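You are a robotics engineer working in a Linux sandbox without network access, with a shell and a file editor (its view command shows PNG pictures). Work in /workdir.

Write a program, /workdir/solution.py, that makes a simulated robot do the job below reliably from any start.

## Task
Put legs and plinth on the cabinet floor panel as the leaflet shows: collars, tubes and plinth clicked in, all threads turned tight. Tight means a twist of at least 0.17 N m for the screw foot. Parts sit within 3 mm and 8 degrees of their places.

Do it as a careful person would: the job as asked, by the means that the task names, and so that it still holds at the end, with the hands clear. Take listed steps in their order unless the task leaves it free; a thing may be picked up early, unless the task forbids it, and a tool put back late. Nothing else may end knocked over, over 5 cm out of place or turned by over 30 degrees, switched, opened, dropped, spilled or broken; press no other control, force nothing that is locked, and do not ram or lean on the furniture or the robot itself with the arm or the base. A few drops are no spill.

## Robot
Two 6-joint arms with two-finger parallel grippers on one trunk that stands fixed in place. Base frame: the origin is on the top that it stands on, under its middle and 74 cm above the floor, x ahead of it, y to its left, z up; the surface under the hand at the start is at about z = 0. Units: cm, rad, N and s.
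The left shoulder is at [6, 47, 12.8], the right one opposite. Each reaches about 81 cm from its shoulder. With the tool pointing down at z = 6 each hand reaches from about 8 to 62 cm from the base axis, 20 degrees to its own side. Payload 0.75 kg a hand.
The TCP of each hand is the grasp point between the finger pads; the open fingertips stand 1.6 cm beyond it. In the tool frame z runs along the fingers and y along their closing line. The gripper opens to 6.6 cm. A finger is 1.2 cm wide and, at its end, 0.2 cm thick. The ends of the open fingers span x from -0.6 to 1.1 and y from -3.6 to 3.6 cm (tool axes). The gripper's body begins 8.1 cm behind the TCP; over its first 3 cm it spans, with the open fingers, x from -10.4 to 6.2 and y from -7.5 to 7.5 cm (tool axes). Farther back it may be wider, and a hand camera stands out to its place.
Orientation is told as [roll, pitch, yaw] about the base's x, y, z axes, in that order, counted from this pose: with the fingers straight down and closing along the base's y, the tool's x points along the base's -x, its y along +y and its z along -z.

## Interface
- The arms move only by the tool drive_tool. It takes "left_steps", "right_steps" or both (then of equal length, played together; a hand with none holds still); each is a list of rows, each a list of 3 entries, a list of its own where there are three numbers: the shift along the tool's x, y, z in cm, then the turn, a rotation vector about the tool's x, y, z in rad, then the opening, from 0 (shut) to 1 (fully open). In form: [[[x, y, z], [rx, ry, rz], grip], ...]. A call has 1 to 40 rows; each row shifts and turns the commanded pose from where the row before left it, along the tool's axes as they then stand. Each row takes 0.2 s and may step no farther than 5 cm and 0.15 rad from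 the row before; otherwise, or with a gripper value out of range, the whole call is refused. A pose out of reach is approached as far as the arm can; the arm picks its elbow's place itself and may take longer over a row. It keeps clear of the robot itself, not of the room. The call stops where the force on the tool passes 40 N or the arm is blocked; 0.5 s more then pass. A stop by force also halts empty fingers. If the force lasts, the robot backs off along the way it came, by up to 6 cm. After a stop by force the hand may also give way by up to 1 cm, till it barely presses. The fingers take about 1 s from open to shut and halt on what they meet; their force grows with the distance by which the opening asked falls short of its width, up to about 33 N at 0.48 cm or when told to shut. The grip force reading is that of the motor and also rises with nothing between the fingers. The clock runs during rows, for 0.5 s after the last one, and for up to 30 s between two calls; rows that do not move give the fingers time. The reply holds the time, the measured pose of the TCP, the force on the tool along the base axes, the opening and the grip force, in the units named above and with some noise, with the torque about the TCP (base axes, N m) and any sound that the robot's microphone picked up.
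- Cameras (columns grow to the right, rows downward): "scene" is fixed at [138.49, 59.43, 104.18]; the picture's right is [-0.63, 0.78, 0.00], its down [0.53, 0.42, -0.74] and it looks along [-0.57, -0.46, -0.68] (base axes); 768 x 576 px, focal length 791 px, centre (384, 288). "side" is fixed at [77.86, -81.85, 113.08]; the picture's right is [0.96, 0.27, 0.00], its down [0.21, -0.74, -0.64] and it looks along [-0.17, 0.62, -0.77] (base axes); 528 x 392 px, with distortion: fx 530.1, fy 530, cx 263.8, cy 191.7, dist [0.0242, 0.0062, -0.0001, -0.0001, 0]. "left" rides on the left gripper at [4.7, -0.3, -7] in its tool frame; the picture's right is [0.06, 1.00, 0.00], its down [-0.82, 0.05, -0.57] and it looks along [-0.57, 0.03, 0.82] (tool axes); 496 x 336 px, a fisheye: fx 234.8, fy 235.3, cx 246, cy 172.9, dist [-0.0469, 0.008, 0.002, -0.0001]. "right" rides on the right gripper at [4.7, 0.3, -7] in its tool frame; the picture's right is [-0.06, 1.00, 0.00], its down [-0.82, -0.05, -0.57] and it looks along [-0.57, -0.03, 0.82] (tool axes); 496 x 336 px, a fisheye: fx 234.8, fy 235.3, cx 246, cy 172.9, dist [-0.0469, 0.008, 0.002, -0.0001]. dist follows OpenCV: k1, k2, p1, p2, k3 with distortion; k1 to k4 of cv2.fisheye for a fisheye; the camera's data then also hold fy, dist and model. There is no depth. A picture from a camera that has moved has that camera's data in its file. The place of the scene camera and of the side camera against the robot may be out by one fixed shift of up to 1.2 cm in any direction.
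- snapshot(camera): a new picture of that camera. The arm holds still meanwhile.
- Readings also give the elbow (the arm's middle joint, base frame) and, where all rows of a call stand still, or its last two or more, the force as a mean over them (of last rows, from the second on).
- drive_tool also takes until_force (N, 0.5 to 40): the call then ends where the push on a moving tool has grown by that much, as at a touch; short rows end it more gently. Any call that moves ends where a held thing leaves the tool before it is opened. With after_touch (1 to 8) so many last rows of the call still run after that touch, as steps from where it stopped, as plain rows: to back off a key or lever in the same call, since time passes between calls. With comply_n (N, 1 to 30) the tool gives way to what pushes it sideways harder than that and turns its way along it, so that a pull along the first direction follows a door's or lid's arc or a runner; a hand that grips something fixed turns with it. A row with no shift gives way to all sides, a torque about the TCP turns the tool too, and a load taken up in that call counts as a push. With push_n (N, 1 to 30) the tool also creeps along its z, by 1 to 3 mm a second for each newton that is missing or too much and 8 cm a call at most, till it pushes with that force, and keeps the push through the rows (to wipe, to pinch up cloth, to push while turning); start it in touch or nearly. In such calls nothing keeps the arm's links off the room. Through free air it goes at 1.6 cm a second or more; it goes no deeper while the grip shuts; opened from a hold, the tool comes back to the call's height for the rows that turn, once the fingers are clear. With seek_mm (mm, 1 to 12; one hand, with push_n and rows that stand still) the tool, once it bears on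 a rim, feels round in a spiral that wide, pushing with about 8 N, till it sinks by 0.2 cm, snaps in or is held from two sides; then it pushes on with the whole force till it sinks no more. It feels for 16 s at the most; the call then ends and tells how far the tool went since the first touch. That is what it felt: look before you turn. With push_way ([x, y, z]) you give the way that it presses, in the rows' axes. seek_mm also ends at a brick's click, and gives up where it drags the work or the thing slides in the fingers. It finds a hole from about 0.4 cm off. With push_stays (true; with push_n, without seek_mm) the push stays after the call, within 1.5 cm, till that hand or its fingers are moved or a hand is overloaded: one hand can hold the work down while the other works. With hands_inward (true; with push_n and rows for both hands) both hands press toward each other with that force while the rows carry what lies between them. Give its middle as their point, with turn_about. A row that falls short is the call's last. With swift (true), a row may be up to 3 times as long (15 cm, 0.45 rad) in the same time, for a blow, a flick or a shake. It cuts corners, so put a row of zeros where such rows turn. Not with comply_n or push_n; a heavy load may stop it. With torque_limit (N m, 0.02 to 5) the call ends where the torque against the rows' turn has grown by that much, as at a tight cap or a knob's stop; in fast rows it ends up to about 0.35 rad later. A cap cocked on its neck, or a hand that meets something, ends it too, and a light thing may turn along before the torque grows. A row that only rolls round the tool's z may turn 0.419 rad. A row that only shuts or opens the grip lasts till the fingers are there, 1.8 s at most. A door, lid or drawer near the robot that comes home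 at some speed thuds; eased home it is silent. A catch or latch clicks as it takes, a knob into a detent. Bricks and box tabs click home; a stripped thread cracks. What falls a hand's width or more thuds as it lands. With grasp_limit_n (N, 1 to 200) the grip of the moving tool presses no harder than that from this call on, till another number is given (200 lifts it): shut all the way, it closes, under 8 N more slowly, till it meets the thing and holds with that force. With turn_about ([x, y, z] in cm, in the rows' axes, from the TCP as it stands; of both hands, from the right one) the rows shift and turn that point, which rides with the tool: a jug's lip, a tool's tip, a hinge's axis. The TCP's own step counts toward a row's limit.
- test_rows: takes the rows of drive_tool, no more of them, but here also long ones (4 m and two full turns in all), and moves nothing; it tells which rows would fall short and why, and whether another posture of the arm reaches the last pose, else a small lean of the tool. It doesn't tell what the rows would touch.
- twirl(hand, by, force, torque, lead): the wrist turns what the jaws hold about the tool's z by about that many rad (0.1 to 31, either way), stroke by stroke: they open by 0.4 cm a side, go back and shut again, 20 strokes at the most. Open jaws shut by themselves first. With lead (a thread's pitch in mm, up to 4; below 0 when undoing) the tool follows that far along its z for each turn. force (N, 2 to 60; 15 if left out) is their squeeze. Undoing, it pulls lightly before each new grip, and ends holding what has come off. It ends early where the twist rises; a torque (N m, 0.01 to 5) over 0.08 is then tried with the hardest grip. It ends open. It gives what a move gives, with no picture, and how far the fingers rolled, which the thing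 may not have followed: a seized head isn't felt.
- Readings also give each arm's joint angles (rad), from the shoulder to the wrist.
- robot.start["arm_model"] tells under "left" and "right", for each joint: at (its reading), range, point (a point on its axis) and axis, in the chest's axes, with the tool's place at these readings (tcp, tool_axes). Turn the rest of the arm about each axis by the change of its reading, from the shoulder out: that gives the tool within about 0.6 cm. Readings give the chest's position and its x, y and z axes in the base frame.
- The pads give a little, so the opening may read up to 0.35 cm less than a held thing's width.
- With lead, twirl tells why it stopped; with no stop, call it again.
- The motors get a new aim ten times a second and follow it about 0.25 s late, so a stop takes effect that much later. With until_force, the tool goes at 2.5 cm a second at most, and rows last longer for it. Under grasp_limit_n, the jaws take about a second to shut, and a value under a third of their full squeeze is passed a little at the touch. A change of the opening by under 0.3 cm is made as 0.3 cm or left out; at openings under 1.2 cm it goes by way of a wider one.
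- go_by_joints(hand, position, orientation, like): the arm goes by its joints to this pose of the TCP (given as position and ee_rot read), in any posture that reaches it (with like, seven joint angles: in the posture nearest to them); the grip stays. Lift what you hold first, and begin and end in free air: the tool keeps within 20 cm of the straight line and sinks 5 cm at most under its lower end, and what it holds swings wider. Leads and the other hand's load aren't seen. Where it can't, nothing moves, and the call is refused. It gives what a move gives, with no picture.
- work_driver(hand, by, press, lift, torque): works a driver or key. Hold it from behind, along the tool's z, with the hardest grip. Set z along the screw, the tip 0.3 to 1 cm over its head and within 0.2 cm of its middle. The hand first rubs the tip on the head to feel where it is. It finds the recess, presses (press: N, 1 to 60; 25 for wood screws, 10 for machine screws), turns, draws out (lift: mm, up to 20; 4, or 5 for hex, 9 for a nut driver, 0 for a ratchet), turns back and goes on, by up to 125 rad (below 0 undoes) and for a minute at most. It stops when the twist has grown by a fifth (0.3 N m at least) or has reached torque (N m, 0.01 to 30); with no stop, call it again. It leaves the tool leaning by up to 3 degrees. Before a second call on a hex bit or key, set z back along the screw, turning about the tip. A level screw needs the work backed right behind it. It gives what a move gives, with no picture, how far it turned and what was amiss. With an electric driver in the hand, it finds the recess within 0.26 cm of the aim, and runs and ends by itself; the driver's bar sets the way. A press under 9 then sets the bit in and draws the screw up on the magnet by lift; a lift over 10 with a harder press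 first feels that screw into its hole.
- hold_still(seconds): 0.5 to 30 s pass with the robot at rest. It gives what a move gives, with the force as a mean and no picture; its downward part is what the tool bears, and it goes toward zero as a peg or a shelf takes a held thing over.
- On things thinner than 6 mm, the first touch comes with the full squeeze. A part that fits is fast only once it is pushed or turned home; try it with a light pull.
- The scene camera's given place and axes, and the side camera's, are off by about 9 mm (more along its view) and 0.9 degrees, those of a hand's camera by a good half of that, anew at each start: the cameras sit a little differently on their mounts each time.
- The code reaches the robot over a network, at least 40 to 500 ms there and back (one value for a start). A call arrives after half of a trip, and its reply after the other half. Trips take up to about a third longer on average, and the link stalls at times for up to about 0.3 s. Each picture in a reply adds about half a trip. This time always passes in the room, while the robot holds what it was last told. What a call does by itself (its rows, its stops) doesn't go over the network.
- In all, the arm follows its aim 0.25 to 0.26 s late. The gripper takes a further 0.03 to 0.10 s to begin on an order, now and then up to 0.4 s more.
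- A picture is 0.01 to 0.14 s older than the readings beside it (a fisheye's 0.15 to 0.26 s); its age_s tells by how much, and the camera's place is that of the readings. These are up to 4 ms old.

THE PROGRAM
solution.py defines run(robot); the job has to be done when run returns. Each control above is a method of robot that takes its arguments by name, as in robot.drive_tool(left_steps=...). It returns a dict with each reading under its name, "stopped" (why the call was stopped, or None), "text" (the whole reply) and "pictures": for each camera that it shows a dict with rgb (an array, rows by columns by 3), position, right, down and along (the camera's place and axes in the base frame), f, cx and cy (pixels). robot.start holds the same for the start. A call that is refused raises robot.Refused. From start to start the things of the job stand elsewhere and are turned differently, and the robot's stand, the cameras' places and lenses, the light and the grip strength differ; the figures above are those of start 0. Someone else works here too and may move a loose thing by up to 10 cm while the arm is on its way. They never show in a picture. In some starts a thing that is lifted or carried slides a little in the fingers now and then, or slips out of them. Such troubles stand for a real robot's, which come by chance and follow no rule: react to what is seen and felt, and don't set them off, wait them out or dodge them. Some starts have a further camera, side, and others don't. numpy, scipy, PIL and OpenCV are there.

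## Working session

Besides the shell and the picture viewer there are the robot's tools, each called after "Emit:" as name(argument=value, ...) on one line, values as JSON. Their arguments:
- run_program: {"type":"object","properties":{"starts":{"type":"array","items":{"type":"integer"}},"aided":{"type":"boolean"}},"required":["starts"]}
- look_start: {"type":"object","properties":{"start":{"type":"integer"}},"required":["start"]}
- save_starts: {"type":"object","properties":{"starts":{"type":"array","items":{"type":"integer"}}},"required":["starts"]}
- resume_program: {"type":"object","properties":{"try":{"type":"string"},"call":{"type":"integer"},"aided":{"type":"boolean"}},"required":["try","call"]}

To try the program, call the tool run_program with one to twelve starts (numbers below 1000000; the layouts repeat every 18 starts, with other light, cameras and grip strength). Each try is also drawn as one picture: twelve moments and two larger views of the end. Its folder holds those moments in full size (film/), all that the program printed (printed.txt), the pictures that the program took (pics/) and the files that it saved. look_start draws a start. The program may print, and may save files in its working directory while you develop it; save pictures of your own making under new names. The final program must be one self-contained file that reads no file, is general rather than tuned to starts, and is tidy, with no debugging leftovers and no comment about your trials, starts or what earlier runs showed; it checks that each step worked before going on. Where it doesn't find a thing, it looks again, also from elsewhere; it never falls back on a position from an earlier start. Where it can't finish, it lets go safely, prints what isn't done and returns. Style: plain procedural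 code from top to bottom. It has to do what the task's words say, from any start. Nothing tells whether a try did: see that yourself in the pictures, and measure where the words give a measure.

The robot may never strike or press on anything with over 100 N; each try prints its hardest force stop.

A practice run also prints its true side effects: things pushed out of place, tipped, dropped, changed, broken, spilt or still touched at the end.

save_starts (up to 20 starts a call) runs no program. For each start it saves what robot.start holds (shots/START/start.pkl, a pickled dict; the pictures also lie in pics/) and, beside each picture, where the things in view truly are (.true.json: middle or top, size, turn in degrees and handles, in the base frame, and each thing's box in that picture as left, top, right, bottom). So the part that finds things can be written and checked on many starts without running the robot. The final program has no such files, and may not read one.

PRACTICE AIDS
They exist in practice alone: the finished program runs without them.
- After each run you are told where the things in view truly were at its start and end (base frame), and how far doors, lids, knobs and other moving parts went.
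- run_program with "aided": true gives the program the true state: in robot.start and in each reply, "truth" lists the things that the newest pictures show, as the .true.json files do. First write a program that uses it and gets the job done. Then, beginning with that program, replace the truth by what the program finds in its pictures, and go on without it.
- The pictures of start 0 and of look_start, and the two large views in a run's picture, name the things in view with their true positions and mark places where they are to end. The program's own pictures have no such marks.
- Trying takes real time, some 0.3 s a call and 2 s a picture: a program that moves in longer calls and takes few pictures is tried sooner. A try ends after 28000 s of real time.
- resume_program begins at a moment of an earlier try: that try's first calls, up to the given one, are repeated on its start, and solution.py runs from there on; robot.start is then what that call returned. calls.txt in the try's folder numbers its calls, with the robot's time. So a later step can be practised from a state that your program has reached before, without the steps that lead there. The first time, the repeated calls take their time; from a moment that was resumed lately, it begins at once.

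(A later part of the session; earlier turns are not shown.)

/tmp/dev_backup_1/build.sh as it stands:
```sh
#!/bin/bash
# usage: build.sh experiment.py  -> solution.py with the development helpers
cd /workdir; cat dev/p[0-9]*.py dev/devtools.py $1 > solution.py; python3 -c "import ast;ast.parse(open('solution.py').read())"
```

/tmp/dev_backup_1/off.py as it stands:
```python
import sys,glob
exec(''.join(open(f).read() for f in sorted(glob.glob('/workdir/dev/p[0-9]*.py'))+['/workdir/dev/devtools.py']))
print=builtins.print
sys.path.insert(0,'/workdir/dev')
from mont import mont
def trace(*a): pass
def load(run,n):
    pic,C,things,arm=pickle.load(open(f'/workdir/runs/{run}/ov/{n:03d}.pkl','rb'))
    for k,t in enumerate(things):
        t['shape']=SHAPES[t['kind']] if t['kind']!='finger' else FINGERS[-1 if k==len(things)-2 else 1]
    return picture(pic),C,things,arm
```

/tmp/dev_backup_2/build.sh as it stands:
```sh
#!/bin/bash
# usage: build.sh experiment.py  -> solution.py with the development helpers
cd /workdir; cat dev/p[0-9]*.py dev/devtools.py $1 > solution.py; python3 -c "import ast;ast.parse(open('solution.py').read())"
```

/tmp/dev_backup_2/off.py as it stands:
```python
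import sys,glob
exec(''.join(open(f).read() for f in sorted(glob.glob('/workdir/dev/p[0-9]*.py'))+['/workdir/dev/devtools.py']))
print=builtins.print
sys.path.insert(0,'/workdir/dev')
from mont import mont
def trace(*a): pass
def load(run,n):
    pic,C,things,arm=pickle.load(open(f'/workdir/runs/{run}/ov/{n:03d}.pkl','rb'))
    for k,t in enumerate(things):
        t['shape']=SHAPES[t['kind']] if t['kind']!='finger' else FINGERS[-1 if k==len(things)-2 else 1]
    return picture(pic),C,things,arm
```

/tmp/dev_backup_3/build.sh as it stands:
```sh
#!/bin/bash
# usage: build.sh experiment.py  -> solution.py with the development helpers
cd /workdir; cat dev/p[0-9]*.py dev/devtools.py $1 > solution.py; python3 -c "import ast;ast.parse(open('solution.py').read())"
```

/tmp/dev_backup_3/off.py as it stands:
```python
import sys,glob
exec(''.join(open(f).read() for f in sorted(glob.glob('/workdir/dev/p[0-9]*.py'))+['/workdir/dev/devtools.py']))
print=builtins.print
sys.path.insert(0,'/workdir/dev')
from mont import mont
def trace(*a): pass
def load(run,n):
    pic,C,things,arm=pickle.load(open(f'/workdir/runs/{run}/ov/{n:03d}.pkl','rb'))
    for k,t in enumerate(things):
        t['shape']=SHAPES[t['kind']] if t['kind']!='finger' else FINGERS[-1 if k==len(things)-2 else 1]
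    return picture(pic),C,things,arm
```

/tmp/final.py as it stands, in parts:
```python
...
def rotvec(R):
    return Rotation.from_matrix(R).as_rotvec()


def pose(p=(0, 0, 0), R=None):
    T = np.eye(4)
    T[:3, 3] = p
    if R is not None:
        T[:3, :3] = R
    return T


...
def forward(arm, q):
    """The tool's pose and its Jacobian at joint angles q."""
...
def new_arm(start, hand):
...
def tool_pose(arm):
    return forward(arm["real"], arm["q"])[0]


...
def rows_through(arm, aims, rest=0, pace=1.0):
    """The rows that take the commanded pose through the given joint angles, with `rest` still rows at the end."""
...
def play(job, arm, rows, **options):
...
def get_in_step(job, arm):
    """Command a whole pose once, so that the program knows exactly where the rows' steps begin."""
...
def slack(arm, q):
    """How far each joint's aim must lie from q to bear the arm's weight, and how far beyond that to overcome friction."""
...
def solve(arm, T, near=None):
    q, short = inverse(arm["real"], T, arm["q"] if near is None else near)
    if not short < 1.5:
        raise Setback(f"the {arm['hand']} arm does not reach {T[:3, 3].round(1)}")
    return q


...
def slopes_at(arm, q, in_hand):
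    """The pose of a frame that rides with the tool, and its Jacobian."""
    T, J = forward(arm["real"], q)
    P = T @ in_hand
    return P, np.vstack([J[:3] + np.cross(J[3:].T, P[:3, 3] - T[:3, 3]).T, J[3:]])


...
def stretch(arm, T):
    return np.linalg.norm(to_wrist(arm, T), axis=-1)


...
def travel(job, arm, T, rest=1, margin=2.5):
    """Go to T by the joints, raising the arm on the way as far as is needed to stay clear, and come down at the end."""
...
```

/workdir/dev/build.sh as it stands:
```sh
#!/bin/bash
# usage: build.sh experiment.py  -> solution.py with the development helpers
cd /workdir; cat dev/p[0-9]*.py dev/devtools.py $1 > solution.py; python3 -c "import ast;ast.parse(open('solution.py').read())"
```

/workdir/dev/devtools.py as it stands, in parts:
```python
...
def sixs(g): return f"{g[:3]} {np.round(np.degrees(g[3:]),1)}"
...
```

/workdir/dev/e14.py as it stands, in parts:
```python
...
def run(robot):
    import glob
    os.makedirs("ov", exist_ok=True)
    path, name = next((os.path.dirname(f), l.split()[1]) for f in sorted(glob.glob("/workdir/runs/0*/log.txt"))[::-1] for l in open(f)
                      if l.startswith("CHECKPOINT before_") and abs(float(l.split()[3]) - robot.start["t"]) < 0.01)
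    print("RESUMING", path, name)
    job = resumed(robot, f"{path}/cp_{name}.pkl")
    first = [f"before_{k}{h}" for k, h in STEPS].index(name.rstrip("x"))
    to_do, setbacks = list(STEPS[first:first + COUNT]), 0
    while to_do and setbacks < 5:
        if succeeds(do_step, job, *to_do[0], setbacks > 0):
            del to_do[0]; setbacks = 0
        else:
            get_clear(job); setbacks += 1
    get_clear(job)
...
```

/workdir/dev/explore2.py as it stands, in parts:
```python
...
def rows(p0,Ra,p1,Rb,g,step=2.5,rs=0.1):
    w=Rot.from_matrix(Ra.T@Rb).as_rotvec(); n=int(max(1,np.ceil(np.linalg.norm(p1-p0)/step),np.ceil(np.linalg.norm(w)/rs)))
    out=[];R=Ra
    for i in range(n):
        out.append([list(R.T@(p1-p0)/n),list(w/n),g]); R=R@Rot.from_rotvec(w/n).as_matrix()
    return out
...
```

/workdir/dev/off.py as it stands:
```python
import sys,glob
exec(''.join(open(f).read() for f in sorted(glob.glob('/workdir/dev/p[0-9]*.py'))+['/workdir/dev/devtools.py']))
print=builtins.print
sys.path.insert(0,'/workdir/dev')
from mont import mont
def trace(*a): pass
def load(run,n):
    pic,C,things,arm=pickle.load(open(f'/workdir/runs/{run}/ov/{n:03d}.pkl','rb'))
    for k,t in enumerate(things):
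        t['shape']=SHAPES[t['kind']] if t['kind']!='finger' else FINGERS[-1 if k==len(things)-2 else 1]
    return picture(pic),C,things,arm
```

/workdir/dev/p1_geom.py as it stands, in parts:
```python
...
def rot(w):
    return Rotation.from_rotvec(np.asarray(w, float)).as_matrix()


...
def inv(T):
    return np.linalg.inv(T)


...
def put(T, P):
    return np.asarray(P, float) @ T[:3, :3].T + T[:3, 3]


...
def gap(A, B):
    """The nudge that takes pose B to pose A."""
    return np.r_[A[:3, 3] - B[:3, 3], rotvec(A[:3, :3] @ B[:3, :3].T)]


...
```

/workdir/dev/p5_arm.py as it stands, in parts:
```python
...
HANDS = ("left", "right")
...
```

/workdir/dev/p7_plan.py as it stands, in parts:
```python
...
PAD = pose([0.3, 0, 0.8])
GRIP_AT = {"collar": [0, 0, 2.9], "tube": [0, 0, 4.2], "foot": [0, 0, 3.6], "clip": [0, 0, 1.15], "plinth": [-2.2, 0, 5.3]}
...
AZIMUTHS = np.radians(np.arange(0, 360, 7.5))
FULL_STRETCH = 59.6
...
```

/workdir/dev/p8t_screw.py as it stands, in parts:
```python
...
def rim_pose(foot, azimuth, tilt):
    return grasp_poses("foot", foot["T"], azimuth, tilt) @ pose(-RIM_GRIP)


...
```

View /tmp/a.png

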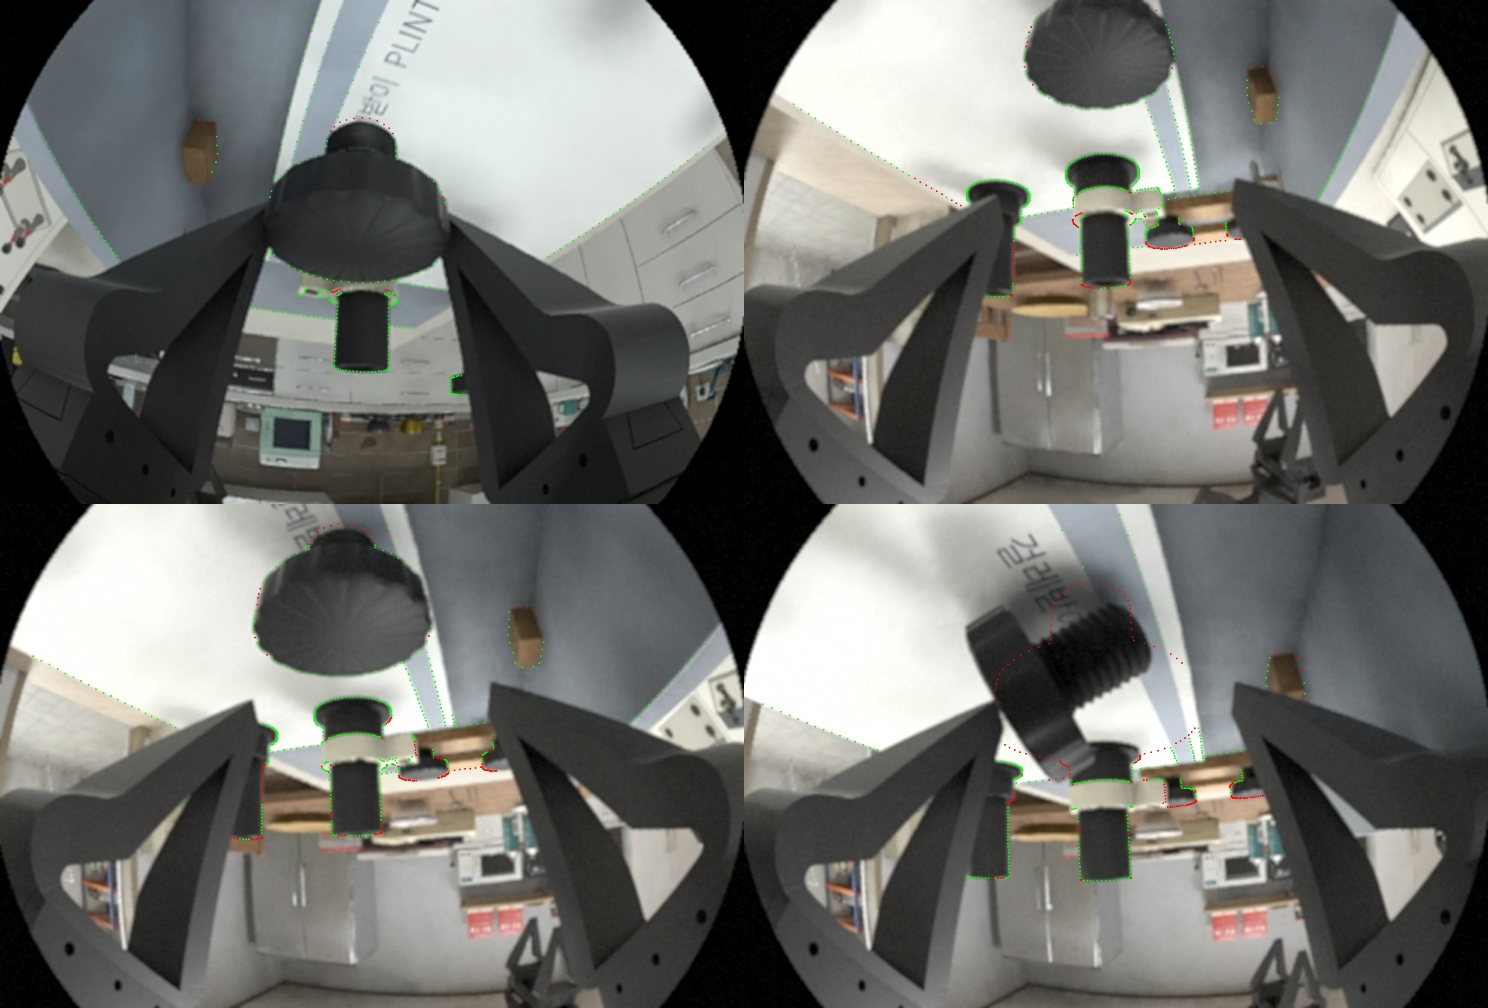

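```bash
cd /workdir/dev && cat > t19.py <<'E'
from off import *
import re
for d in sorted(glob.glob('/workdir/runs/02[5-8]_*')):
    L=open(d+'/log.txt').read().split('\n'); rows={'left':[],'right':[]}
    for i,l in enumerate(L):
        if l.startswith('CARRY'):
            kind=l.split()[3]; hand=l.split()[2]; ns=[]
            for m in L[i+1:i+10]:
                if m.startswith('  look #'): ns.append(int(m.split('#')[1].split()[0]))
                if m.startswith(('CARRY','Setback','  took')): break
            if len(ns)<3: continue
            e=[]
            for n in ns[1:3]:
                pic,C,things,arm=pickle.load(open(f'{d}/ov/{n:03d}.pkl','rb'))
                tool=C@inv(arm['mount'])
                p=min((put(t['T'],GRIP_AT[kind]) for t in things if t['kind']==kind and 'hole' not in t),key=lambda p:np.linalg.norm(p-tool[:3,3]))
                e.append(put(inv(tool),p)[1])
            rows[hand].append(f"{kind[:2]}{e[0]*10:+.0f}{e[1]*10:+.0f}")
    print(os.path.basename(d),'L',*rows['left'],'\n              R',*rows['right'])
E
python3 t19.py; cat > t20.py <<'E'
from off import *
import re
for d in sorted(glob.glob('/workdir/runs/02[5-8]_*')):
    cur=None; out=[]
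    for l in open(d+'/log.txt'):
        if l.startswith('  strokes'):
            m=re.match(r'\s*strokes (\w+) (\S+) \[(.*)\]',l); a=[float(x) for x in m[3].split()]
            cur={'hand':m[1],'tilt':float(m[2]),'az':a,'s':[]}; out.append(cur)
        elif l.startswith('  stroke '):
            m=re.match(r'\s*stroke (\d+) (\S+) \[(.*?)\]',l); cur['s'].append((int(m[1]),float(m[2]),np.array([float(x) for x in m[3].split(',')])))
    for c in out:
        sq=[s[0] for s in c['s']]
        if 0 not in sq: continue
        n=int(round((c['az'][0]-c['az'][1])/AZIMUTHS[1]))+1; az=c['az'][0]-AZIMUTHS[1]*np.arange(n); mid=n//2; ae=az[max(mid-2,0):mid+3][-1]
        k=sq.index(0); t=c['tilt']
        def roll(M,a): return M[2]-np.tan(t)*(M[0]*np.cos(a)+M[1]*np.sin(a))
        light=[roll(s[2],az[-1]) for s in c['s'][:k]]
        print(d[-4:],c['hand'][0],f'{t:.1f}','light',*[f'{x:.2f}' for x in light[:2]+light[-3:]],'|',*[f"{s[0]}:{roll(s[2],ae):.2f}" for s in c['s'][k:]],'| Mz',*[f"{s[2][2]:.2f}" for s in c['s'][k:]])
E
python3 t20.py
```

```text
025_start1000 L co-2-1 co-1-1 tu-2-1 tu-2-2 cl-4-3 cl-1-1 fo+0+1 fo+1+1 fo-0-1 fo-0-0 pl-2-2 
              R co+1+1 tu-2-2 co-2-3 tu-1-1 co-1-2 tu-1-0 co-2-1 tu+1+1 tu+2+1 tu+1+1 tu+1+0 cl-0-1 fo-1-1 fo+0+0
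025_start1004 L co+1+1 co+0+1 tu+0+2 tu+2+2 cl-0+1 cl+2+2 fo-2+1 fo+2+1 fo+1+0 fo+2+2 pl-4-2 
              R co+1+2 tu-3-2 co-1-2 tu-1-1 co-4-4 tu-3-3 co-4-5 tu+0+1 tu+0-0 tu+0+0 tu-1+0 cl-3-3 fo-1-2 fo-0+1
025_start1005 L co+1+2 co+2+2 tu+2+3 tu+1+2 cl-2-1 cl-0-0 fo+0-1 fo+1-1 fo+1-1 fo+0+1 pl+0-0 
              R co+1+2 tu-1-0 co-1-1 tu-2-2 co-2-3 tu-1-1 co-2-1 tu+3+3 tu+3+3 tu+4+3 tu+4+4 cl-1-1 fo+0+1 fo-5-3
025_start1009 L co+1+1 co+3+3 tu+3+3 tu+2+2 cl+2+2 cl-2-2 fo-1-1 fo+1+0 fo+1+1 fo-2-2 pl-0+1 
              R co+1+1 tu+1+1 co+1+1 tu-0-0 co-2-2 tu-1-1 co+0+1 tu+1+1 tu+1+0 tu+2+2 tu+2+1 cl-1-1 fo+0-0 fo+1+1
025_start1011 L co+3+4 co+1+3 tu+3+3 tu+3+3 cl+0-1 cl-0-0 fo-3-3 fo-0-1 fo-3-1 fo-2-1 pl-1+1 
              R co+2+2 tu+1+1 co+0-0 tu-1-1 co-3-3 tu-2-2 co-3-3 tu-2-0 tu-1+0 tu+1+1 tu+1+2 cl-0-0 fo+3+2 fo+2+2
025_start1012 L co+1+0 co+2+2 tu+3+2 tu+1+2 cl+2+1 cl+3+2 fo+2+1 fo+2+1 fo+0+1 fo+4+3 pl+2+1 
              R co+1+2 tu-1-3 co-1-1 tu-3-3 co+1+0 tu-1-1 co-3-3 tu+1+2 tu+3+2 tu+1+2 tu+1+2 cl+1+0 fo-0-0 fo+0+0
025_start1015 L co+1+1 co+0-0 tu-0+0 tu+2+1 cl-0-0 cl-0-0 fo+1+1 fo-0+1 fo+2+0 fo-2-1 pl-2-2 
              R co+3+2 tu-3-2 co-1-2 tu-2-3 co-3-2 tu-2-2 co-4-4 tu+1+2 tu+1+1 tu+2+1 tu+1+2 cl+0-2 fo-2-2 fo-2-2
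025_start1016 L co+1+2 co+3+3 tu+1+2 tu+1+2 cl-0+1 cl-1-1 fo-0+0 fo+0+0 fo-1-1 fo-1-1 pl+3+2 
              R co+2+1 tu+0+0 co+0-1 tu-2-2 co-2-0 tu-1-1 co-1-1 tu+3+2 tu+1+1 tu-1-1 tu+1-0 cl-2-2 fo-1-2 fo-1-2
026_start1015 L fo+0+1 fo+1+0 fo+1-0 fo-0-0 
              R fo-3-4 fo-7-6
027_start1009 L fo-1-0 fo-0-1 fo+0+0 fo+3+3 
              R fo+1+1 fo-2-2
028_start1012 L fo+2+0 fo+2+2 fo+1+0 fo-0+0 
              R fo+0-0 fo-4-4
1000 r 1.0 light -0.11 -0.18 -0.00 -0.06 -0.05 | 0:-0.15 0:-0.08 12:0.08 12:0.30 12:0.07 14:0.04 | Mz 0.04 -0.07 0.31 0.26 0.22 0.32
1000 r 0.9 light -0.06 0.09 0.15 0.17 0.22 | 0:-0.12 0:-0.04 12:0.12 12:0.10 12:0.04 14:0.07 | Mz 0.19 0.22 0.38 0.47 0.35 0.51
1000 l 0.8 light -0.01 -0.00 0.27 0.25 0.27 | 0:-0.08 0:-0.08 12:0.34 12:0.33 | Mz 0.01 0.16 0.60 0.56
1000 l 0.5 light 0.08 0.00 0.04 0.27 0.14 | 0:-0.07 0:-0.08 12:0.26 12:0.15 12:0.16 14:0.23 | Mz 0.05 0.03 0.23 0.29 0.25 0.38
1004 r 0.9 light -0.04 -0.10 -0.10 0.03 0.12 | 0:-0.13 0:-0.10 12:0.12 12:0.22 12:0.16 14:0.17 14:0.14 | Mz -0.03 0.01 0.05 0.06 -0.04 0.26 0.25
1004 r 0.9 light 0.13 0.10 0.24 0.31 0.32 | 0:-0.17 0:-0.19 12:0.11 12:0.28 | Mz 0.18 0.14 0.46 0.63
1004 l 0.7 light 0.18 0.19 0.19 0.10 0.23 | 0:-0.05 0:-0.08 12:0.23 12:0.33 12:0.37 | Mz 0.13 0.14 0.36 0.43 0.46
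1004 l 0.6 light -0.03 0.00 0.14 0.27 0.10 | 0:-0.06 0:-0.09 12:0.25 12:0.18 12:0.23 14:0.22 | Mz 0.09 0.05 0.32 0.35 0.32 0.43
1005 r 1.0 light -0.17 -0.11 -0.00 -0.00 -0.18 | 0:-0.04 0:-0.09 12:-0.05 12:-0.19 12:-0.10 14:0.18 14:0.11 | Mz -0.06 0.11 0.11 0.18 0.17 0.37 0.46
1005 r 0.9 light 0.22 0.16 0.21 0.24 0.29 | 0:-0.00 0:-0.08 12:0.07 12:0.37 12:0.11 14:0.17 14:0.27 14:0.51 | Mz 0.26 0.22 0.36 0.56 0.44 0.48 0.38 0.56
1005 l 0.8 light 0.08 0.12 0.19 0.03 0.17 | 0:-0.03 0:-0.09 12:0.23 12:0.21 | Mz 0.11 0.11 0.44 0.36
1005 l 0.5 light -0.02 0.07 0.19 0.19 0.18 | 0:-0.06 0:-0.03 12:0.14 12:0.15 12:0.18 14:0.20 | Mz 0.02 0.02 0.25 0.28 0.05 0.32
1009 r 0.9 light -0.19 -0.11 -0.12 0.20 -0.07 | 0:-0.05 0:-0.05 12:0.19 12:0.21 12:0.13 | Mz 0.05 -0.02 0.24 0.31 0.31
1009 r 0.9 light 0.19 0.11 0.21 0.08 0.24 | 0:-0.04 0:-0.13 12:0.15 12:0.02 12:0.26 14:0.04 14:0.18 | Mz 0.28 0.26 0.54 0.13 0.48 0.50 0.55
1009 l 0.8 light 0.08 0.22 0.14 0.18 0.23 | 0:-0.05 0:-0.10 12:0.30 12:0.39 | Mz 0.14 0.13 0.67 0.62
1009 l 0.5 light 0.06 0.06 -0.00 0.13 0.20 | 0:-0.01 0:-0.05 12:0.16 12:0.26 12:0.29 14:0.32 | Mz 0.08 0.05 0.34 0.25 0.21 0.42
1011 r 0.7 light 0.19 0.14 0.14 0.20 0.20 | 0:-0.09 0:-0.06 12:0.11 12:0.17 12:0.25 14:0.21 14:0.21 | Mz 0.10 0.11 0.15 0.28 0.32 0.40 0.41
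1011 r 0.9 light 0.11 0.05 0.16 0.23 0.13 | 0:-0.15 0:-0.10 12:0.10 12:0.02 12:-0.03 14:0.07 | Mz 0.12 0.18 0.55 0.39 0.17 0.60
1011 l 0.8 light 0.06 0.14 0.11 0.13 0.03 | 0:-0.04 0:-0.05 12:0.07 12:0.08 12:-0.00 14:0.06 14:0.12 14:0.14 16:0.20 | Mz 0.20 0.18 0.38 0.43 0.36 0.29 0.46 0.41 0.48
1011 l 0.4 light 0.04 0.09 0.10 0.28 0.13 | 0:-0.02 0:0.06 12:0.10 12:0.23 12:0.10 14:0.27 14:0.31 14:0.23 16:0.33 16:0.35 | Mz 0.04 0.14 0.22 0.34 0.17 0.22 0.40 0.27 0.34 0.43
1012 r 0.9 light -0.07 -0.06 -0.10 -0.14 0.18 | 0:0.08 0:-0.06 12:0.26 12:0.24 | Mz 0.21 0.20 0.52 0.55
1012 r 0.9 light 0.19 0.02 0.09 -0.04 -0.09 | 0:-0.11 0:-0.07 12:-0.12 12:-0.03 12:0.22 14:0.31 14:0.32 | Mz 0.25 0.27 0.27 0.49 0.50 0.60 0.66
1012 l 0.8 light 0.08 -0.08 0.06 0.13 0.16 | 0:-0.12 0:-0.11 12:0.06 12:0.12 | Mz 0.15 0.17 0.48 0.43
1012 l 0.6 light -0.08 0.07 0.10 0.18 0.19 | 0:-0.02 0:-0.06 12:0.25 12:0.25 12:0.23 14:0.27 | Mz 0.10 0.08 0.36 0.27 0.25 0.47
1015 r 0.7 light | 0:-0.03 0:-0.11 12:0.36 12:0.34 | Mz 0.11 0.04 0.57 0.54
1015 r 0.6 light -0.01 0.05 -0.07 -0.07 0.20 | 0:-0.03 0:-0.01 12:0.36 12:0.32 | Mz 0.09 0.07 0.49 0.47
1015 l 0.8 light 0.07 0.04 0.08 0.31 0.24 | 0:0.01 0:-0.09 12:0.34 12:0.27 | Mz 0.21 0.17 0.60 0.60
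1015 l 0.3 light 0.03 0.10 0.09 0.20 0.17 | 0:0.03 0:0.02 12:0.30 12:0.25 12:0.25 14:0.39 | Mz 0.08 0.02 0.35 0.28 0.27 0.42
1016 r 0.8 light -0.04 -0.15 -0.05 -0.08 0.20 | 0:-0.07 0:-0.07 12:0.36 12:0.37 | Mz 0.15 0.14 0.57 0.56
1016 r 0.8 light 0.05 0.03 -0.11 0.14 0.19 | 0:-0.17 0:-0.09 12:0.10 12:0.08 12:0.17 14:0.19 | Mz 0.07 0.12 0.30 0.21 0.38 0.45
1016 l 0.8 light -0.21 0.02 0.18 0.19 0.26 | 0:-0.05 0:0.04 12:0.41 12:0.36 | Mz 0.14 0.16 0.59 0.58
1016 l 0.5 light 0.01 -0.04 0.05 0.09 0.16 | 0:-0.01 0:-0.04 12:0.29 12:0.31 | Mz 0.06 0.03 0.32 0.30
1015 r 1.0 light -0.12 -0.15 -0.21 0.19 -0.15 | 0:-0.08 0:-0.06 12:0.08 12:-0.02 12:0.10 | Mz -0.02 0.01 0.23 0.27 0.27
1009 r 1.0 light -0.17 -0.20 -0.10 -0.10 0.02 | 0:-0.06 0:-0.01 12:0.12 12:0.11 | Mz 0.12 0.13 0.48 0.40
1009 r 0.9 light 0.26 0.17 0.09 0.14 0.22 | 0:-0.10 0:-0.08 12:0.03 12:0.06 12:0.23 12:-0.08 14:0.22 | Mz 0.21 0.25 0.25 0.28 0.53 0.21 0.53
1009 l 0.8 light 0.11 0.09 -0.07 0.09 0.23 | 0:-0.12 0:-0.09 12:0.18 12:0.16 12:0.13 12:0.13 14:0.16 | Mz 0.12 0.11 0.33 0.34 0.37 0.22 0.45
1009 l 0.8 light 0.13 0.12 0.19 0.08 0.16 | 0:-0.11 0:-0.10 12:0.08 12:0.00 12:0.02 12:0.06 | Mz 0.12 0.13 0.37 -0.27 -0.18 0.38
1012 r 1.0 light -0.22 -0.21 0.17 -0.10 -0.09 | 0:-0.07 0:-0.12 12:-0.06 12:-0.08 12:-0.01 12:0.02 14:-0.05 14:0.16 14:-0.15 16:0.06 | Mz 0.05 0.10 0.21 0.00 0.05 0.07 0.31 0.40 0.30 0.41
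1012 r 0.9 light 0.18 0.12 0.11 0.19 0.30 | 0:-0.08 0:-0.05 12:0.19 12:0.11 12:0.09 12:0.17 14:0.28 14:0.14 14:0.28 | Mz 0.24 0.24 0.05 -0.01 0.19 -0.11 0.55 0.43 0.49
1012 l 0.8 light -0.01 -0.01 -0.07 0.14 0.19 | 0:-0.08 0:-0.11 12:0.29 12:0.29 | Mz 0.18 0.17 0.59 0.61
1012 l 0.8 light 0.11 0.16 0.15 0.19 0.12 | 0:-0.12 0:-0.13 12:0.26 12:0.20 | Mz 0.18 0.16 0.59 0.58
```

```bash
cd /workdir && grep -A42 "CARRY t=1198.9" runs/028_start1012/log.txt | cut -c1-330 | tail -32; cat dev/p4b_find.py
```

```text
  look #70 t=1222.4 seen [228. 198.] change [ 0.01 -0.05  0.08] [-0.  -0.1 -0. ] gain 0.90
  refit #71 t=1222.4 seen [14.  8.] change [0.27 0.4  0.07] [ 2.8 -1.8  0. ] gain 0.90
CHECKPOINT foot0_0 t 1224.1
    trim [-0.2  -0.08 -0.  ] [ 0.1 -0.4  0. ]
    trim [ 0.01 -0.    0.  ] [ 0.7  0.  -0.7]
  landed foot [-0.13 -0.01  0.07 -0.01  0.01  0.  ]
  pushed [-0.11  0.02  0.06 -0.01  0.01  0.01]
  pushed [-0.08  0.02  0.02 -0.01  0.01  0.01]
  look #72 t=1233.9 seen [256. 224.] change [-0.01 -0.    0.01] [ 0.  -0.1  0. ] gain 0.97
    trim [-0.   -0.27  0.  ] [ 0.4 -0.7 -0.2]
    trim [ 0.01 -0.04  0.  ] [ 0.6 -0.1 -0.1]
  landed foot [ 0.04 -0.01  0.09 -0.    0.   -0.01]
  pushed [-0.13 -0.15  0.08 -0.    0.01 -0.01]
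  pushed [-0.12 -0.14  0.08 -0.01  0.   -0.01]
  look #73 t=1244.4 seen [254. 222.] change [ 0.   -0.    0.01] [ 0.  -0.1 -0. ] gain 0.97
    trim [ 0.08 -0.3  -0.  ] [ 0.3 -0.6 -0.6]
    trim [-0.03  0.04  0.  ] [ 0.5 -0.1  0.4]
  landed foot [ 0.05 -0.01 -1.   -0.02  0.01 -0.01]
  drive t 1250.3 [54.34 -8.23 13.75] F [-1.7, 1.3, -2.7] w 4.98 stopped in row 3 (right hand): the force on the tool passed its limit at 40 N (the reading []
  lowered [ 0.21  0.14 -0.01 -0.01 -0.01 -0.  ]
  lowered [ 0.19  0.1  -0.01 -0.01 -0.    0.  ]
  strokes right 0.9 [ 1.56 -0.27]
  look #74 t=1259.9 seen [261. 235.] change [-0.07  0.02  0.  ] [-0.   0.1 -0.1] gain 1.07
  look #75 t=1266.1 seen [216. 153.] change [-0.01  0.   -0.06] [0.1 0.  0. ] gain 0.89
  height 0.9 panel [-0.51 -0.35] -1.7
    trim [0.09 0.06 0.03] [-0.   0.3 -0.1]
  stroke 6 5.11 [0.08, -0.22, 0.35] [-0.43  0.01  0.05]
  look #76 t=1282.8 seen [217. 151.] change [-0.    0.   -0.02] [0. 0. 0.] gain 0.91
  height 0.817 panel [-0.48 -0.36] -1.7
    trim [ 0.1   0.13 -0.01] [ 0.1  0.3 -0.1]
  stroke 6 5.06 [0.18, -0.13, 0.38] [-0.23 -0.1   0.05]
  look #77 t=1299.8 seen [220. 153.] change [-0.02  0.   -0.01] [ 0.  0. -0.] gain 0.78

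# ---------------------------------------------------------------- finding the kit and its loose parts

KIT = {"collar": 4, "tube": 4, "clip": 2, "foot": 4}


def guess_panel(pic, C):
    """The poses at which the picture, seen from above, is most like a white panel on a darker ground."""
    xs, ys, span = np.arange(-5, 115, 0.5), np.arange(-75, 75, 0.5), np.arange(-30, 30.1, 0.5)
    uv = project(pic, put(inv(C), np.stack(np.broadcast_arrays(xs[:, None], ys, PANEL_TOP), -1)))
    image = np.log(sample(pic["image"].mean(2), uv) + 20)
    image += np.random.default_rng(0).normal(0, 0.05, image.shape).astype(np.float32)
    yaws, scores, poses = np.radians(np.arange(0, 360, 4)), [], []
    for yaw in yaws:
        x, y, _ = np.moveaxis(np.stack(np.broadcast_arrays(span[:, None], span, 0), -1) @ rot(UP * yaw), -1, 0)
        white, ground = (np.abs(x) < 10.5) & (np.abs(y) < 19), (x > -16) & (x < 11.5) & (np.abs(y) < 24)
        scores.append(cv2.matchTemplate(image, np.float32(white), cv2.TM_CCOEFF_NORMED, mask=np.float32(ground)))
    scores = np.nan_to_num(scores)
    for _ in range(6):
        k, i, j = np.unravel_index(scores.argmax(), scores.shape)
        scores[:, max(i - 24, 0):i + 24, max(j - 24, 0):j + 24] = -1
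        poses += [pose([xs[i] + 30, ys[j] + 30, PANEL_TOP], rot(UP * (yaws[k] + flip))) for flip in (0, np.pi)]
    return poses


def find_kit(pic):
    """The panel, the board under it and the plinth in the board's stand as one picture shows them, or None."""
    spread, fits = covariance(1.2, 0.02), []
    for T in guess_panel(pic, camera_pose(pic)):
        kit = [{"kind": "board", "T": T, "shape": SHAPES["panel"] + SHAPES["board"]}]
        judge_light(pic, camera_pose(pic), kit)
        C, _, seen = fit(pic, camera_pose(pic), kit, spread, {0: level(2, 0.1)}, reaches=(16, 12, 8, 5, 3, 2, 2))
        fits.append((seen[0, 1], C, kit[0]["T"]))
    _, C, T = max(fits, key=lambda f: f[0])
    things = [thing("panel", T), thing("board", T), thing("plinth", T @ pose(IN_STAND))]
    judge_light(pic, C, things)
    seen = fit(pic, C, things, spread, {0: level(1, 0.03), 2: level(0.5, 0.005)})[2]
    trace("kit", None, T[:3, 3], np.degrees(yaw_of(T)), [round(f[0]) for f in fits], seen.round().tolist(), pic["gain"])
    return things if share(seen[0]) > 0.55 and seen[:, 1].sum() > 60 else None


def footing(job, P):
    """Points brought down on what they stand on: the panel, the mat or the table."""
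    P = P * [1, 1, 0] + (job["board"]["T"][2, 3] - PANEL_TOP) * UP
    for t, solid in ((job["board"], SHAPES["board"][1]), (job["panel"], SHAPES["panel"][0])):
        p = put(inv(t["T"]), P)[..., :2]
        P[((p > solid["low"][:2]) & (p < solid["high"][:2])).all(-1), 2] = t["T"][2, 3] + solid["high"][2]
    return P


def ground(job, step):
    """A grid of points on and round the board."""
    x, y = np.meshgrid(np.arange(-29, 18, step), np.arange(-56, 56, step))
    return footing(job, put(job["board"]["T"], np.dstack([x, y, 0 * x])))


def sight(view):
    """A view with an image of its brightness, and of how far off the known things lie behind each pixel."""
    pic, C, things = view
    h, w = pic["rgb"].shape[:2]
    depth, colour, _ = render(pic, C, things, pixel_grid(pic, 4))
    depth = np.where(cv2.dilate(np.uint8(colour == FINGER), np.ones((5, 5))), 0, depth)
    bright = (cv2.GaussianBlur(pic["image"], (0, 0), 0.7) / pic["gain"]).mean(2)
    return pic, C, np.float32(np.dstack([bright, cv2.resize(np.float32(depth), (w, h), interpolation=cv2.INTER_NEAREST)]))


def brightness(seen_from, P):
    """How bright a table of points shows, and which of them are in plain view."""
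    pic, C, image = seen_from
    p = put(inv(C), P)
    uv = project(pic, p)
    got = sample(image, uv)
    return got[..., 0], in_picture(pic, uv) & (np.linalg.norm(p, axis=-1) < got[..., 1])


def blackness(sights, P):
    """For rows of points: the sum of how black each is in the view that shows it least so, and how many are seen at all."""
    least, seen = np.ones(P.shape[:-1]), np.zeros(P.shape[:-1], bool)
    for bright, sees in (brightness(s, P) for s in sights):
        least, seen = np.where(sees, np.minimum(least, np.clip((82 - bright) / 24, 0, 1)), least), seen | sees
    return (least * seen).sum(1), seen.sum(1)


def black_bodies(job, sights, kind):
    """Places, and how well the views show a part's body there as black and the air close round it as not."""
    around = np.random.default_rng(0).uniform([-4, -4, 0.2], [4, 4, 9.5], (30000, 3))
    d = distance([thing(kind, np.eye(4))], around)
    body, air = around[(d > -0.45) & (d < -0.12)][:100], around[(d > 0.4) & (d < 1.1)][:120]
    P = ground(job, 0.6).reshape(-1, 3)
    black, seen = blackness(sights, P[:, None] + body[:12])
    P = P[np.argsort(np.maximum(0.3 * seen, 2) - black)[:3000]]
    (a, m), (b, n) = (blackness(sights, P[:, None] + points) for points in (body, air))
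    return P, a / np.maximum(m, 50) - b / np.maximum(n, 1)


def rings(job, sights):
    """Places, and how well the views show edges along the two rims of a clip that lies there."""
    step, rim = 0.125, SHAPES["clip"][0]
    P, span = ground(job, step), np.arange(-20, 21) * step
    z = span + 1j * span[:, None]
    band = np.exp(-(np.minimum(abs(abs(z) - rim["r"]), abs(abs(z) - rim["bore"])) / 0.12) ** 2)
    kernel = band / band.sum() * np.exp(2j * np.angle(z))
    total, count = 0, 1
    for bright, sees in (brightness(s, P + rim["z"][1] * UP) for s in sights):
        dy, dx = np.gradient(np.log(bright + 20))
        field = np.exp(2j * np.arctan2(dy, dx)) * np.minimum(np.hypot(dx, dy) / 0.04, 1) * sees
        total = total + cv2.filter2D(field.real, -1, kernel.real) + cv2.filter2D(field.imag, -1, kernel.imag)
        count = count + cv2.filter2D(sees * 1.0, -1, abs(kernel))
    return P[::2, ::2].reshape(-1, 3), (total / count)[::2, ::2].ravel()


def candidates(job, sights, kind):
    """The likeliest poses of standing parts of a kind."""
    P, score = rings(job, sights) if kind == "clip" else black_bodies(job, sights, kind)
    best = []
    for p in P[np.argsort(-score)][:np.sum(score > 0.15)]:
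        if len(best) < 20 and apart(p, best + known_parts(job), 2.5):
            best.append(thing(kind, pose(p)))
    return best


def known_parts(job):
    return [t for t in job["things"] if t["kind"] in KIT]


def apart(p, things, least):
    return all(np.hypot(*(p - t["T"][:3, 3])[:2]) > least for t in things)


def match_outline(views, part):
    """Shift a part to where its outline best matches all views at once. Returns how much of it shows there."""
    span = np.arange(-1.35, 1.36, 0.15)
    shifts = np.array([(x, y, 0) for x in span for y in span])
    total, count = np.zeros(len(shifts)), 20
    for pic, C, things in views:
        edges = visible_edges(pic, C, things + [part], [len(things)])
        if len(edges["uv"]):
            uv = project(pic, put(inv(C), put(part["T"], edges["local"]) + shifts[:, None]))
            contrast = np.clip(0.6 * np.diff(np.log(pic["colours"][edges["sides"]].mean(2) + 20))[:, 0], -0.35, 0.35)
            a, b = (sample(pic["image"], uv + side * edges["normal"]).mean(2) + 20 for side in (-1.5, 1.5))
            total += np.clip(np.log(b / a) / np.copysign(np.maximum(abs(contrast), 0.1), contrast), -0.5, 1) @ edges["weight"]
            count += edges["weight"].sum()
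    part["T"] = shifted(part["T"], shifts[total.argmax()])
    return total.max() / count


def missing(job, kind):
    return KIT[kind] - sum(t["kind"] == kind for t in job["things"])


def find_parts(job, views):
    """Add the loose parts that the views show to the job's things, as many as are missing of each kind."""
    sights = [sight(view) for view in views]
    parts = [part for kind in KIT if missing(job, kind) for part in candidates(job, sights, kind)]
    for score, part in sorted(((match_outline(views, part), part) for part in parts), key=lambda pair: -pair[0]):
        kind = part["kind"]
        if score > 0.3 and missing(job, kind) and apart(part["T"][:3, 3], known_parts(job), 3.2):
            turned = [thing(kind, pose(part["T"][:3, 3], rot(UP * yaw))) for yaw in np.radians(np.arange(0, 360, 15 if kind == "clip" else 360))]
            scores = [match_outline(views, t) for t in turned]
            trace("found", None, kind, turned[np.argmax(scores)]["T"][:3, 3], 15 * np.argmax(scores), round(max(scores), 2))
            if max(scores) > (0.42 if kind == "clip" else 0.52):
                part = dict(turned[np.argmax(scores)], spread=level(0.3, 0.15 if kind == "clip" else 1e-3))
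                for things in [job["things"]] + [view[2] for view in views]:
                    things.append(part)
```

```bash
cd /workdir/dev && cat > t21.py <<'E'
from off import *
for run,ns in (('026_start1015',(61,62,63)),):
    for n in ns:
        pic,C,things,arm=load(run,n)
        tool=C@inv(arm['mount'])
        p=min((put(t['T'],GRIP_AT['foot']) for t in things if t['kind']=='foot' and 'hole' not in t),key=lambda p:np.linalg.norm(p-tool[:3,3]))
        w,f=slack(arm,arm['q'])
        np.set_printoptions(precision=3)
        print(n,'q',arm['q'],'way',arm['way'],'\n   aim-q',arm['aim']-arm['q'],'nominal',w+arm['way']*f,'\n  part in tool',put(inv(tool),p),'tool',tool[:3,3],'y axis',tool[:3,1],'spare',FULL_STRETCH-stretch(arm,tool))
        J=slopes_at(arm,arm['q'],PAD)[1]; print('   lateral per joint err',(tool[:3,1]@J[:3])*(arm['aim']-arm['q']-w-arm['way']*f))
E
python3 t21.py
```

```text
61 q [ 0.742  0.805  0.787  0.455  0.973 -0.739] way [ 1.  1. -1.  1. -1. -1.] 
   aim-q [-0.007  0.022 -0.069  0.008  0.025  0.005] nominal [ 0.002 -0.006 -0.021  0.003 -0.002 -0.003] 
  part in tool [ 4.092 -0.271  5.724] tool [50.121  3.361 13.333] y axis [-0.965  0.261 -0.013] spare 1.6596722884195145
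   lateral per joint err [-0.536  0.027 -0.443  0.065  0.352  0.003]
62 q [ 0.749  0.824  0.85   0.477  0.904 -0.773] way [ 1.  1.  1.  1. -1. -1.] 
   aim-q [-0.01   0.016 -0.038  0.012  0.01  -0.004] nominal [ 0.002 -0.006 -0.005  0.003 -0.002 -0.003] 
  part in tool [ 2.3   -0.726  3.275] tool [49.806  3.687 10.308] y axis [-0.966  0.258 -0.006] spare 2.211533774369464
   lateral per joint err [-0.731  0.045 -0.338  0.106  0.167 -0.   ]
63 q [ 0.745  0.85   0.903  0.513  0.837 -0.823] way [-1.  1.  1.  1. -1. -1.] 
   aim-q [-0.01   0.012 -0.031  0.005  0.004 -0.001] nominal [-0.002 -0.006 -0.005  0.003 -0.002 -0.003] 
  part in tool [ 0.318 -0.582  0.97 ] tool [49.96   3.597  7.272] y axis [-0.966  0.257 -0.001] spare 2.7290378217174975
   lateral per joint err [-0.461  0.058 -0.293  0.021  0.089  0.001]
```

```bash
cd /workdir/dev && grep -h "drive t" ../runs/02[678]*/log.txt | cut -c1-260 | head; cat > t22.py <<'E'
from off import *
for run in sys.argv[1:]:
  print(run)
  for hand in HANDS:
    out=[]
    for f in sorted(glob.glob(f'/workdir/runs/{run}/ov/*.pkl')):
        pic,C,things,arm=pickle.load(open(f,'rb'))
        if arm is None or arm['hand']!=hand: continue
        w,fr=slack(arm,arm['q'])
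        g=gap(forward(arm['model'],arm['aim']-w-arm['way']*fr)[0],forward(arm['model'],arm['q'])[0])
        out.append((int(f[-7:-4]),g))
    for i in range(0,len(out),max(1,len(out)//9)):
        G=np.array([g for _,g in out[i:i+max(1,len(out)//9)]]); print('  ',hand,out[i][0],sixs(np.median(G,0)))
E
python3 t22.py 026_start1015 025_start1015 025_start1000
```

```text
  drive t 1800.7 [51.15  2.95 12.24] F [-5.0, 4.5, 0.1] w 5.0 stopped in row 3 (left hand): the force on the tool passed its limit at 40 N (the readings []
  drive t 1935.5 [51.2   3.4  11.91] F [-5.9, 4.4, -1.4] w 5.0 stopped in row 3 (left hand): the force on the tool passed its limit at 40 N (the readings []
  drive t 1250.3 [54.34 -8.23 13.75] F [-1.7, 1.3, -2.7] w 4.98 stopped in row 3 (right hand): the force on the tool passed its limit at 40 N (the reading []
026_start1015
   left 1 [ 0.39 -0.17 -0.12] [-0.1  0.3 -0. ]
   left 56 [ 0.27  0.02 -0.23] [-0.1  0.2  0.2]
   left 66 [ 0.16  0.14 -0.3 ] [-0.1  0.2 -0. ]
   left 76 [ 0.21  0.09 -0.21] [-0.2  0.2 -0.1]
   left 82 [ 0.05 -0.01 -0.21] [ 0.   0.2 -0.1]
   left 93 [ 0.03 -0.06 -0.24] [-0.   0.1  0.2]
   left 102 [ 0.05 -0.03 -0.11] [0.  0.2 0.1]
   left 110 [ 0.06 -0.   -0.3 ] [ 0.   0.4 -0.1]
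   left 120 [ 0.11 -0.03 -0.12] [-0.   0.3  0.2]
   left 131 [ 0.09 -0.01 -0.08] [0.  0.1 0. ]
   right 6 [ 0.36  0.06 -0.2 ] [ 0.1  0.1 -0.3]
   right 15 [ 0.43  0.05 -0.04] [ 0.3  0.3 -0.4]
   right 24 [ 0.45 -0.03 -0.08] [ 0.4  0.2 -0.4]
   right 32 [ 0.45 -0.13 -0.03] [ 0.4  0.4 -0.3]
   right 40 [ 0.57 -0.12 -0.04] [ 0.3  0.4 -0.3]
   right 48 [ 0.65 -0.08 -0.14] [ 0.4  0.4 -0.3]
   right 63 [ 0.59 -0.2  -0.24] [ 0.   0.2 -0.3]
   right 90 [ 0.65 -0.21 -0.5 ] [-0.1  0.6 -0.3]
   right 113 [ 0.77 -0.2  -0.58] [-0.1  0.8 -0.2]
   right 134 [ 0.75 -0.22 -0.38] [-0.1  0.8 -0.2]
025_start1015
   left 2 [ 0.09 -0.06 -0.02] [0.1 0.2 0.1]
   left 59 [ 0.18 -0.08  0.02] [-0.   0.1  0.1]
   left 88 [ 0.17 -0.12 -0.09] [0.  0.3 0. ]
   left 117 [ 0.32 -0.14 -0.07] [-0.1  0.2  0. ]
   left 306 [ 0.3  -0.14 -0.02] [-0.   0.1 -0.1]
   left 319 [ 0.27 -0.13  0.05] [ 0.2  0.1 -0.3]
   left 339 [ 0.28 -0.29  0.1 ] [ 0.   0.1 -0.2]
   left 356 [ 0.15 -0.3  -0.03] [ 0.1  0.3 -0.1]
   left 373 [-0.09 -0.24 -0.13] [0.2 0.5 0.1]
   left 392 [-0.18 -0.45 -0.08] [0.1 0.8 0.2]
   right 4 [ 0.04 -0.13 -0.12] [-0.1  0.2 -0.1]
   right 35 [ 0.2  -0.15 -0.1 ] [-0.2  0.1 -0.1]
   right 56 [ 0.11  0.06 -0.16] [ 0.  0. -0.]
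   right 92 [ 0.27 -0.   -0.11] [ 0.1 -0.  -0.1]
   right 131 [ 0.43  0.07 -0.2 ] [ 0.1  0.  -0.3]
   right 165 [ 0.38  0.11 -0.13] [-0.  -0.  -0.3]
   right 199 [ 0.47  0.22 -0.16] [ 0.   0.1 -0.3]
   right 236 [ 0.46  0.21 -0.13] [-0.   0.2 -0.4]
   right 275 [ 0.17  0.5  -0.22] [-0.   0.2 -0.3]
025_start1000
   left 2 [-0.11 -0.04 -0.08] [0.  0.1 0.2]
   left 30 [-0.15 -0.08 -0.09] [-0.1  0.1  0.1]
   left 82 [-0.13 -0.05 -0.08] [-0.1  0.1  0.1]
   left 107 [-0.02  0.1  -0.08] [-0.2  0.1 -0. ]
   left 204 [ 0.01  0.08 -0.02] [-0.2  0.1  0.1]
   left 254 [0.16 0.12 0.1 ] [ 0.   0.1 -0.2]
   left 272 [ 0.14 -0.05  0.21] [ 0.2  0.2 -0.1]
   left 290 [ 0.19 -0.04  0.18] [ 0.1  0.3 -0.1]
   left 305 [0.16 0.13 0.23] [ 0.1  0.4 -0.2]
   left 323 [-0.04 -0.06  0.19] [-0.3  0.3  0.1]
   right 4 [-0.02 -0.13 -0.12] [0.  0.1 0. ]
   right 25 [ 0.   -0.13 -0.06] [-0.  -0.1  0.1]
   right 48 [-0.05 -0.06 -0.04] [ 0.  -0.2 -0. ]
   right 70 [-0.06  0.03 -0.17] [-0.1 -0.1  0.2]
   right 96 [-0.11 -0.04  0.01] [-0.  -0.2  0.1]
   right 133 [-0.15 -0.01 -0.09] [-0.   0.1  0. ]
   right 159 [-0.09  0.02 -0.21] [0.2 0.1 0.1]
   right 185 [-0.09 -0.01 -0.23] [ 0.   0.2 -0. ]
   right 213 [-0.34 -0.01 -0.04] [ 0.   0.  -0.1]
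   right 239 [-0.57 -0.11  0.18] [ 0.1 -0.3 -0.1]
```

```bash
cd /workdir && head -c 1500 runs/025_start1000/calls.txt; echo; grep -B1 -A1 go_by runs/025_start1000/calls.txt | cut -c1-200 | head -12; grep -c drive_tool runs/025_start1000/calls.txt; cat runs/025_start1000/printed.txt | head
```

```text
1 0.2 s snapshot
2 3.4 s snapshot
3 5.0 s go_by_joints
4 7.6 s drive_tool
5 8.7 s go_by_joints
6 12.3 s drive_tool
7 12.6 s snapshot
8 16.8 s drive_tool
9 17.1 s snapshot
10 19.2 s drive_tool
11 23.1 s drive_tool
12 23.4 s snapshot
13 27.4 s drive_tool
14 27.7 s snapshot
15 30.1 s drive_tool
16 30.4 s snapshot
17 38.4 s hold_still
18 50.1 s drive_tool
19 50.4 s snapshot
20 53.4 s drive_tool
21 53.7 s snapshot
22 56.3 s drive_tool
23 56.6 s snapshot
24 59.3 s drive_tool
25 61.1 s drive_tool
26 66.9 s drive_tool
27 67.3 s snapshot
28 69.5 s drive_tool
29 71.1 s drive_tool
30 72.3 s drive_tool
31 73.5 s drive_tool
32 75.6 s drive_tool
33 80.3 s drive_tool
34 84.4 s drive_tool
35 84.7 s snapshot
36 87.0 s drive_tool
37 87.3 s snapshot
38 89.6 s drive_tool
39 89.9 s snapshot
40 92.3 s drive_tool
41 94.4 s drive_tool
42 97.4 s drive_tool
43 97.7 s snapshot
44 99.4 s hold_still
45 101.0 s drive_tool
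46 102.2 s drive_tool
47 103.5 s drive_tool
48 104.7 s drive_tool
49 105.9 s drive_tool
50 108.1 s drive_tool
51 109.3 s drive_tool
52 110.7 s drive_tool
53 112.4 s drive_tool
54 114.0 s drive_tool
55 115.6 s drive_tool
56 117.2 s drive_tool
57 119.3 s drive_tool
58 120.3 s drive_tool
59 121.5 s drive_tool
60 123.5 s drive_tool
61 124.8 s hold_still
62 139.4 s drive_tool
63 142.4 s drive_tool
64 142.7 s snapshot
65 145.0 s drive_tool
66 145.3 s snapshot
67 147.5 s drive_tool
68 147.8 s snapshot
69 149.7 s drive_tool
70 151.5 s drive_tool
71 155.9 s drive_tool
72 156.3 s snapshot
73 158.7
2 3.4 s snapshot
3 5.0 s go_by_joints
4 7.6 s drive_tool
5 8.7 s go_by_joints
6 12.3 s drive_tool
735
```

```bash
cd /workdir && cat > dev/e15.py <<'E'
def loop_rows(arm, T0, rounded):
    foot = {"T": pose([60, -8, 22])}
    qs = [arm["q"]]
    for a in list(np.linspace(1.2, 0.2, 9))[1:] + list(np.linspace(0.2, 1.2, 9))[1:]:
        qs.append(solve(arm, rim_pose(foot, a, 0.9), qs[-1]))
    aims = [q + slack(arm, q)[0] for q in qs[1:]]
    if not rounded:
        return rows_through(arm, aims, 1)
    rows = []
    for aim in aims:
        step = inv(arm["cmd"]) @ forward(arm["model"], aim)[0]
        p, w = step[:3, 3].round(rounded[0]), rotvec(step[:3, :3]).round(rounded[1])
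        arm["cmd"] = arm["cmd"] @ pose(p, rot(w)); arm["aim"] = aim
        rows.append([p.tolist(), w.tolist(), 1.0])
    return rows + [[[0, 0, 0], [0, 0, 0], 1.0]]
def run(robot):
    np.set_printoptions(precision=3)
    job = {"robot": robot, "snaps": 0, "things": [], "kept_clear": [], "arms": {hand: new_arm(robot.start, hand) for hand in HANDS}}
    arm = job["arms"]["right"]
    T0 = rim_pose({"T": pose([60, -8, 22])}, 1.2, 0.9)
    travel(job, arm, T0)
    for rounded in (None, (2, 2)):
        play(job, arm, loop_rows(arm, T0, None))
        a = tool_pose(arm); get_in_step(job, arm); print("resync moved", sixs(gap(tool_pose(arm), a)))
        arm["cmd"] = forward(arm["model"], arm["aim"])[0]
        for i in range(25):
            play(job, arm, loop_rows(arm, T0, rounded))
            if i % 3 == 0: print(rounded, i, gap(tool_pose(arm), T0))
        a = tool_pose(arm); get_in_step(job, arm); print("resync moved", sixs(gap(tool_pose(arm), a)))
E
dev/build.sh dev/e15.py
```

```text
(no output)
```

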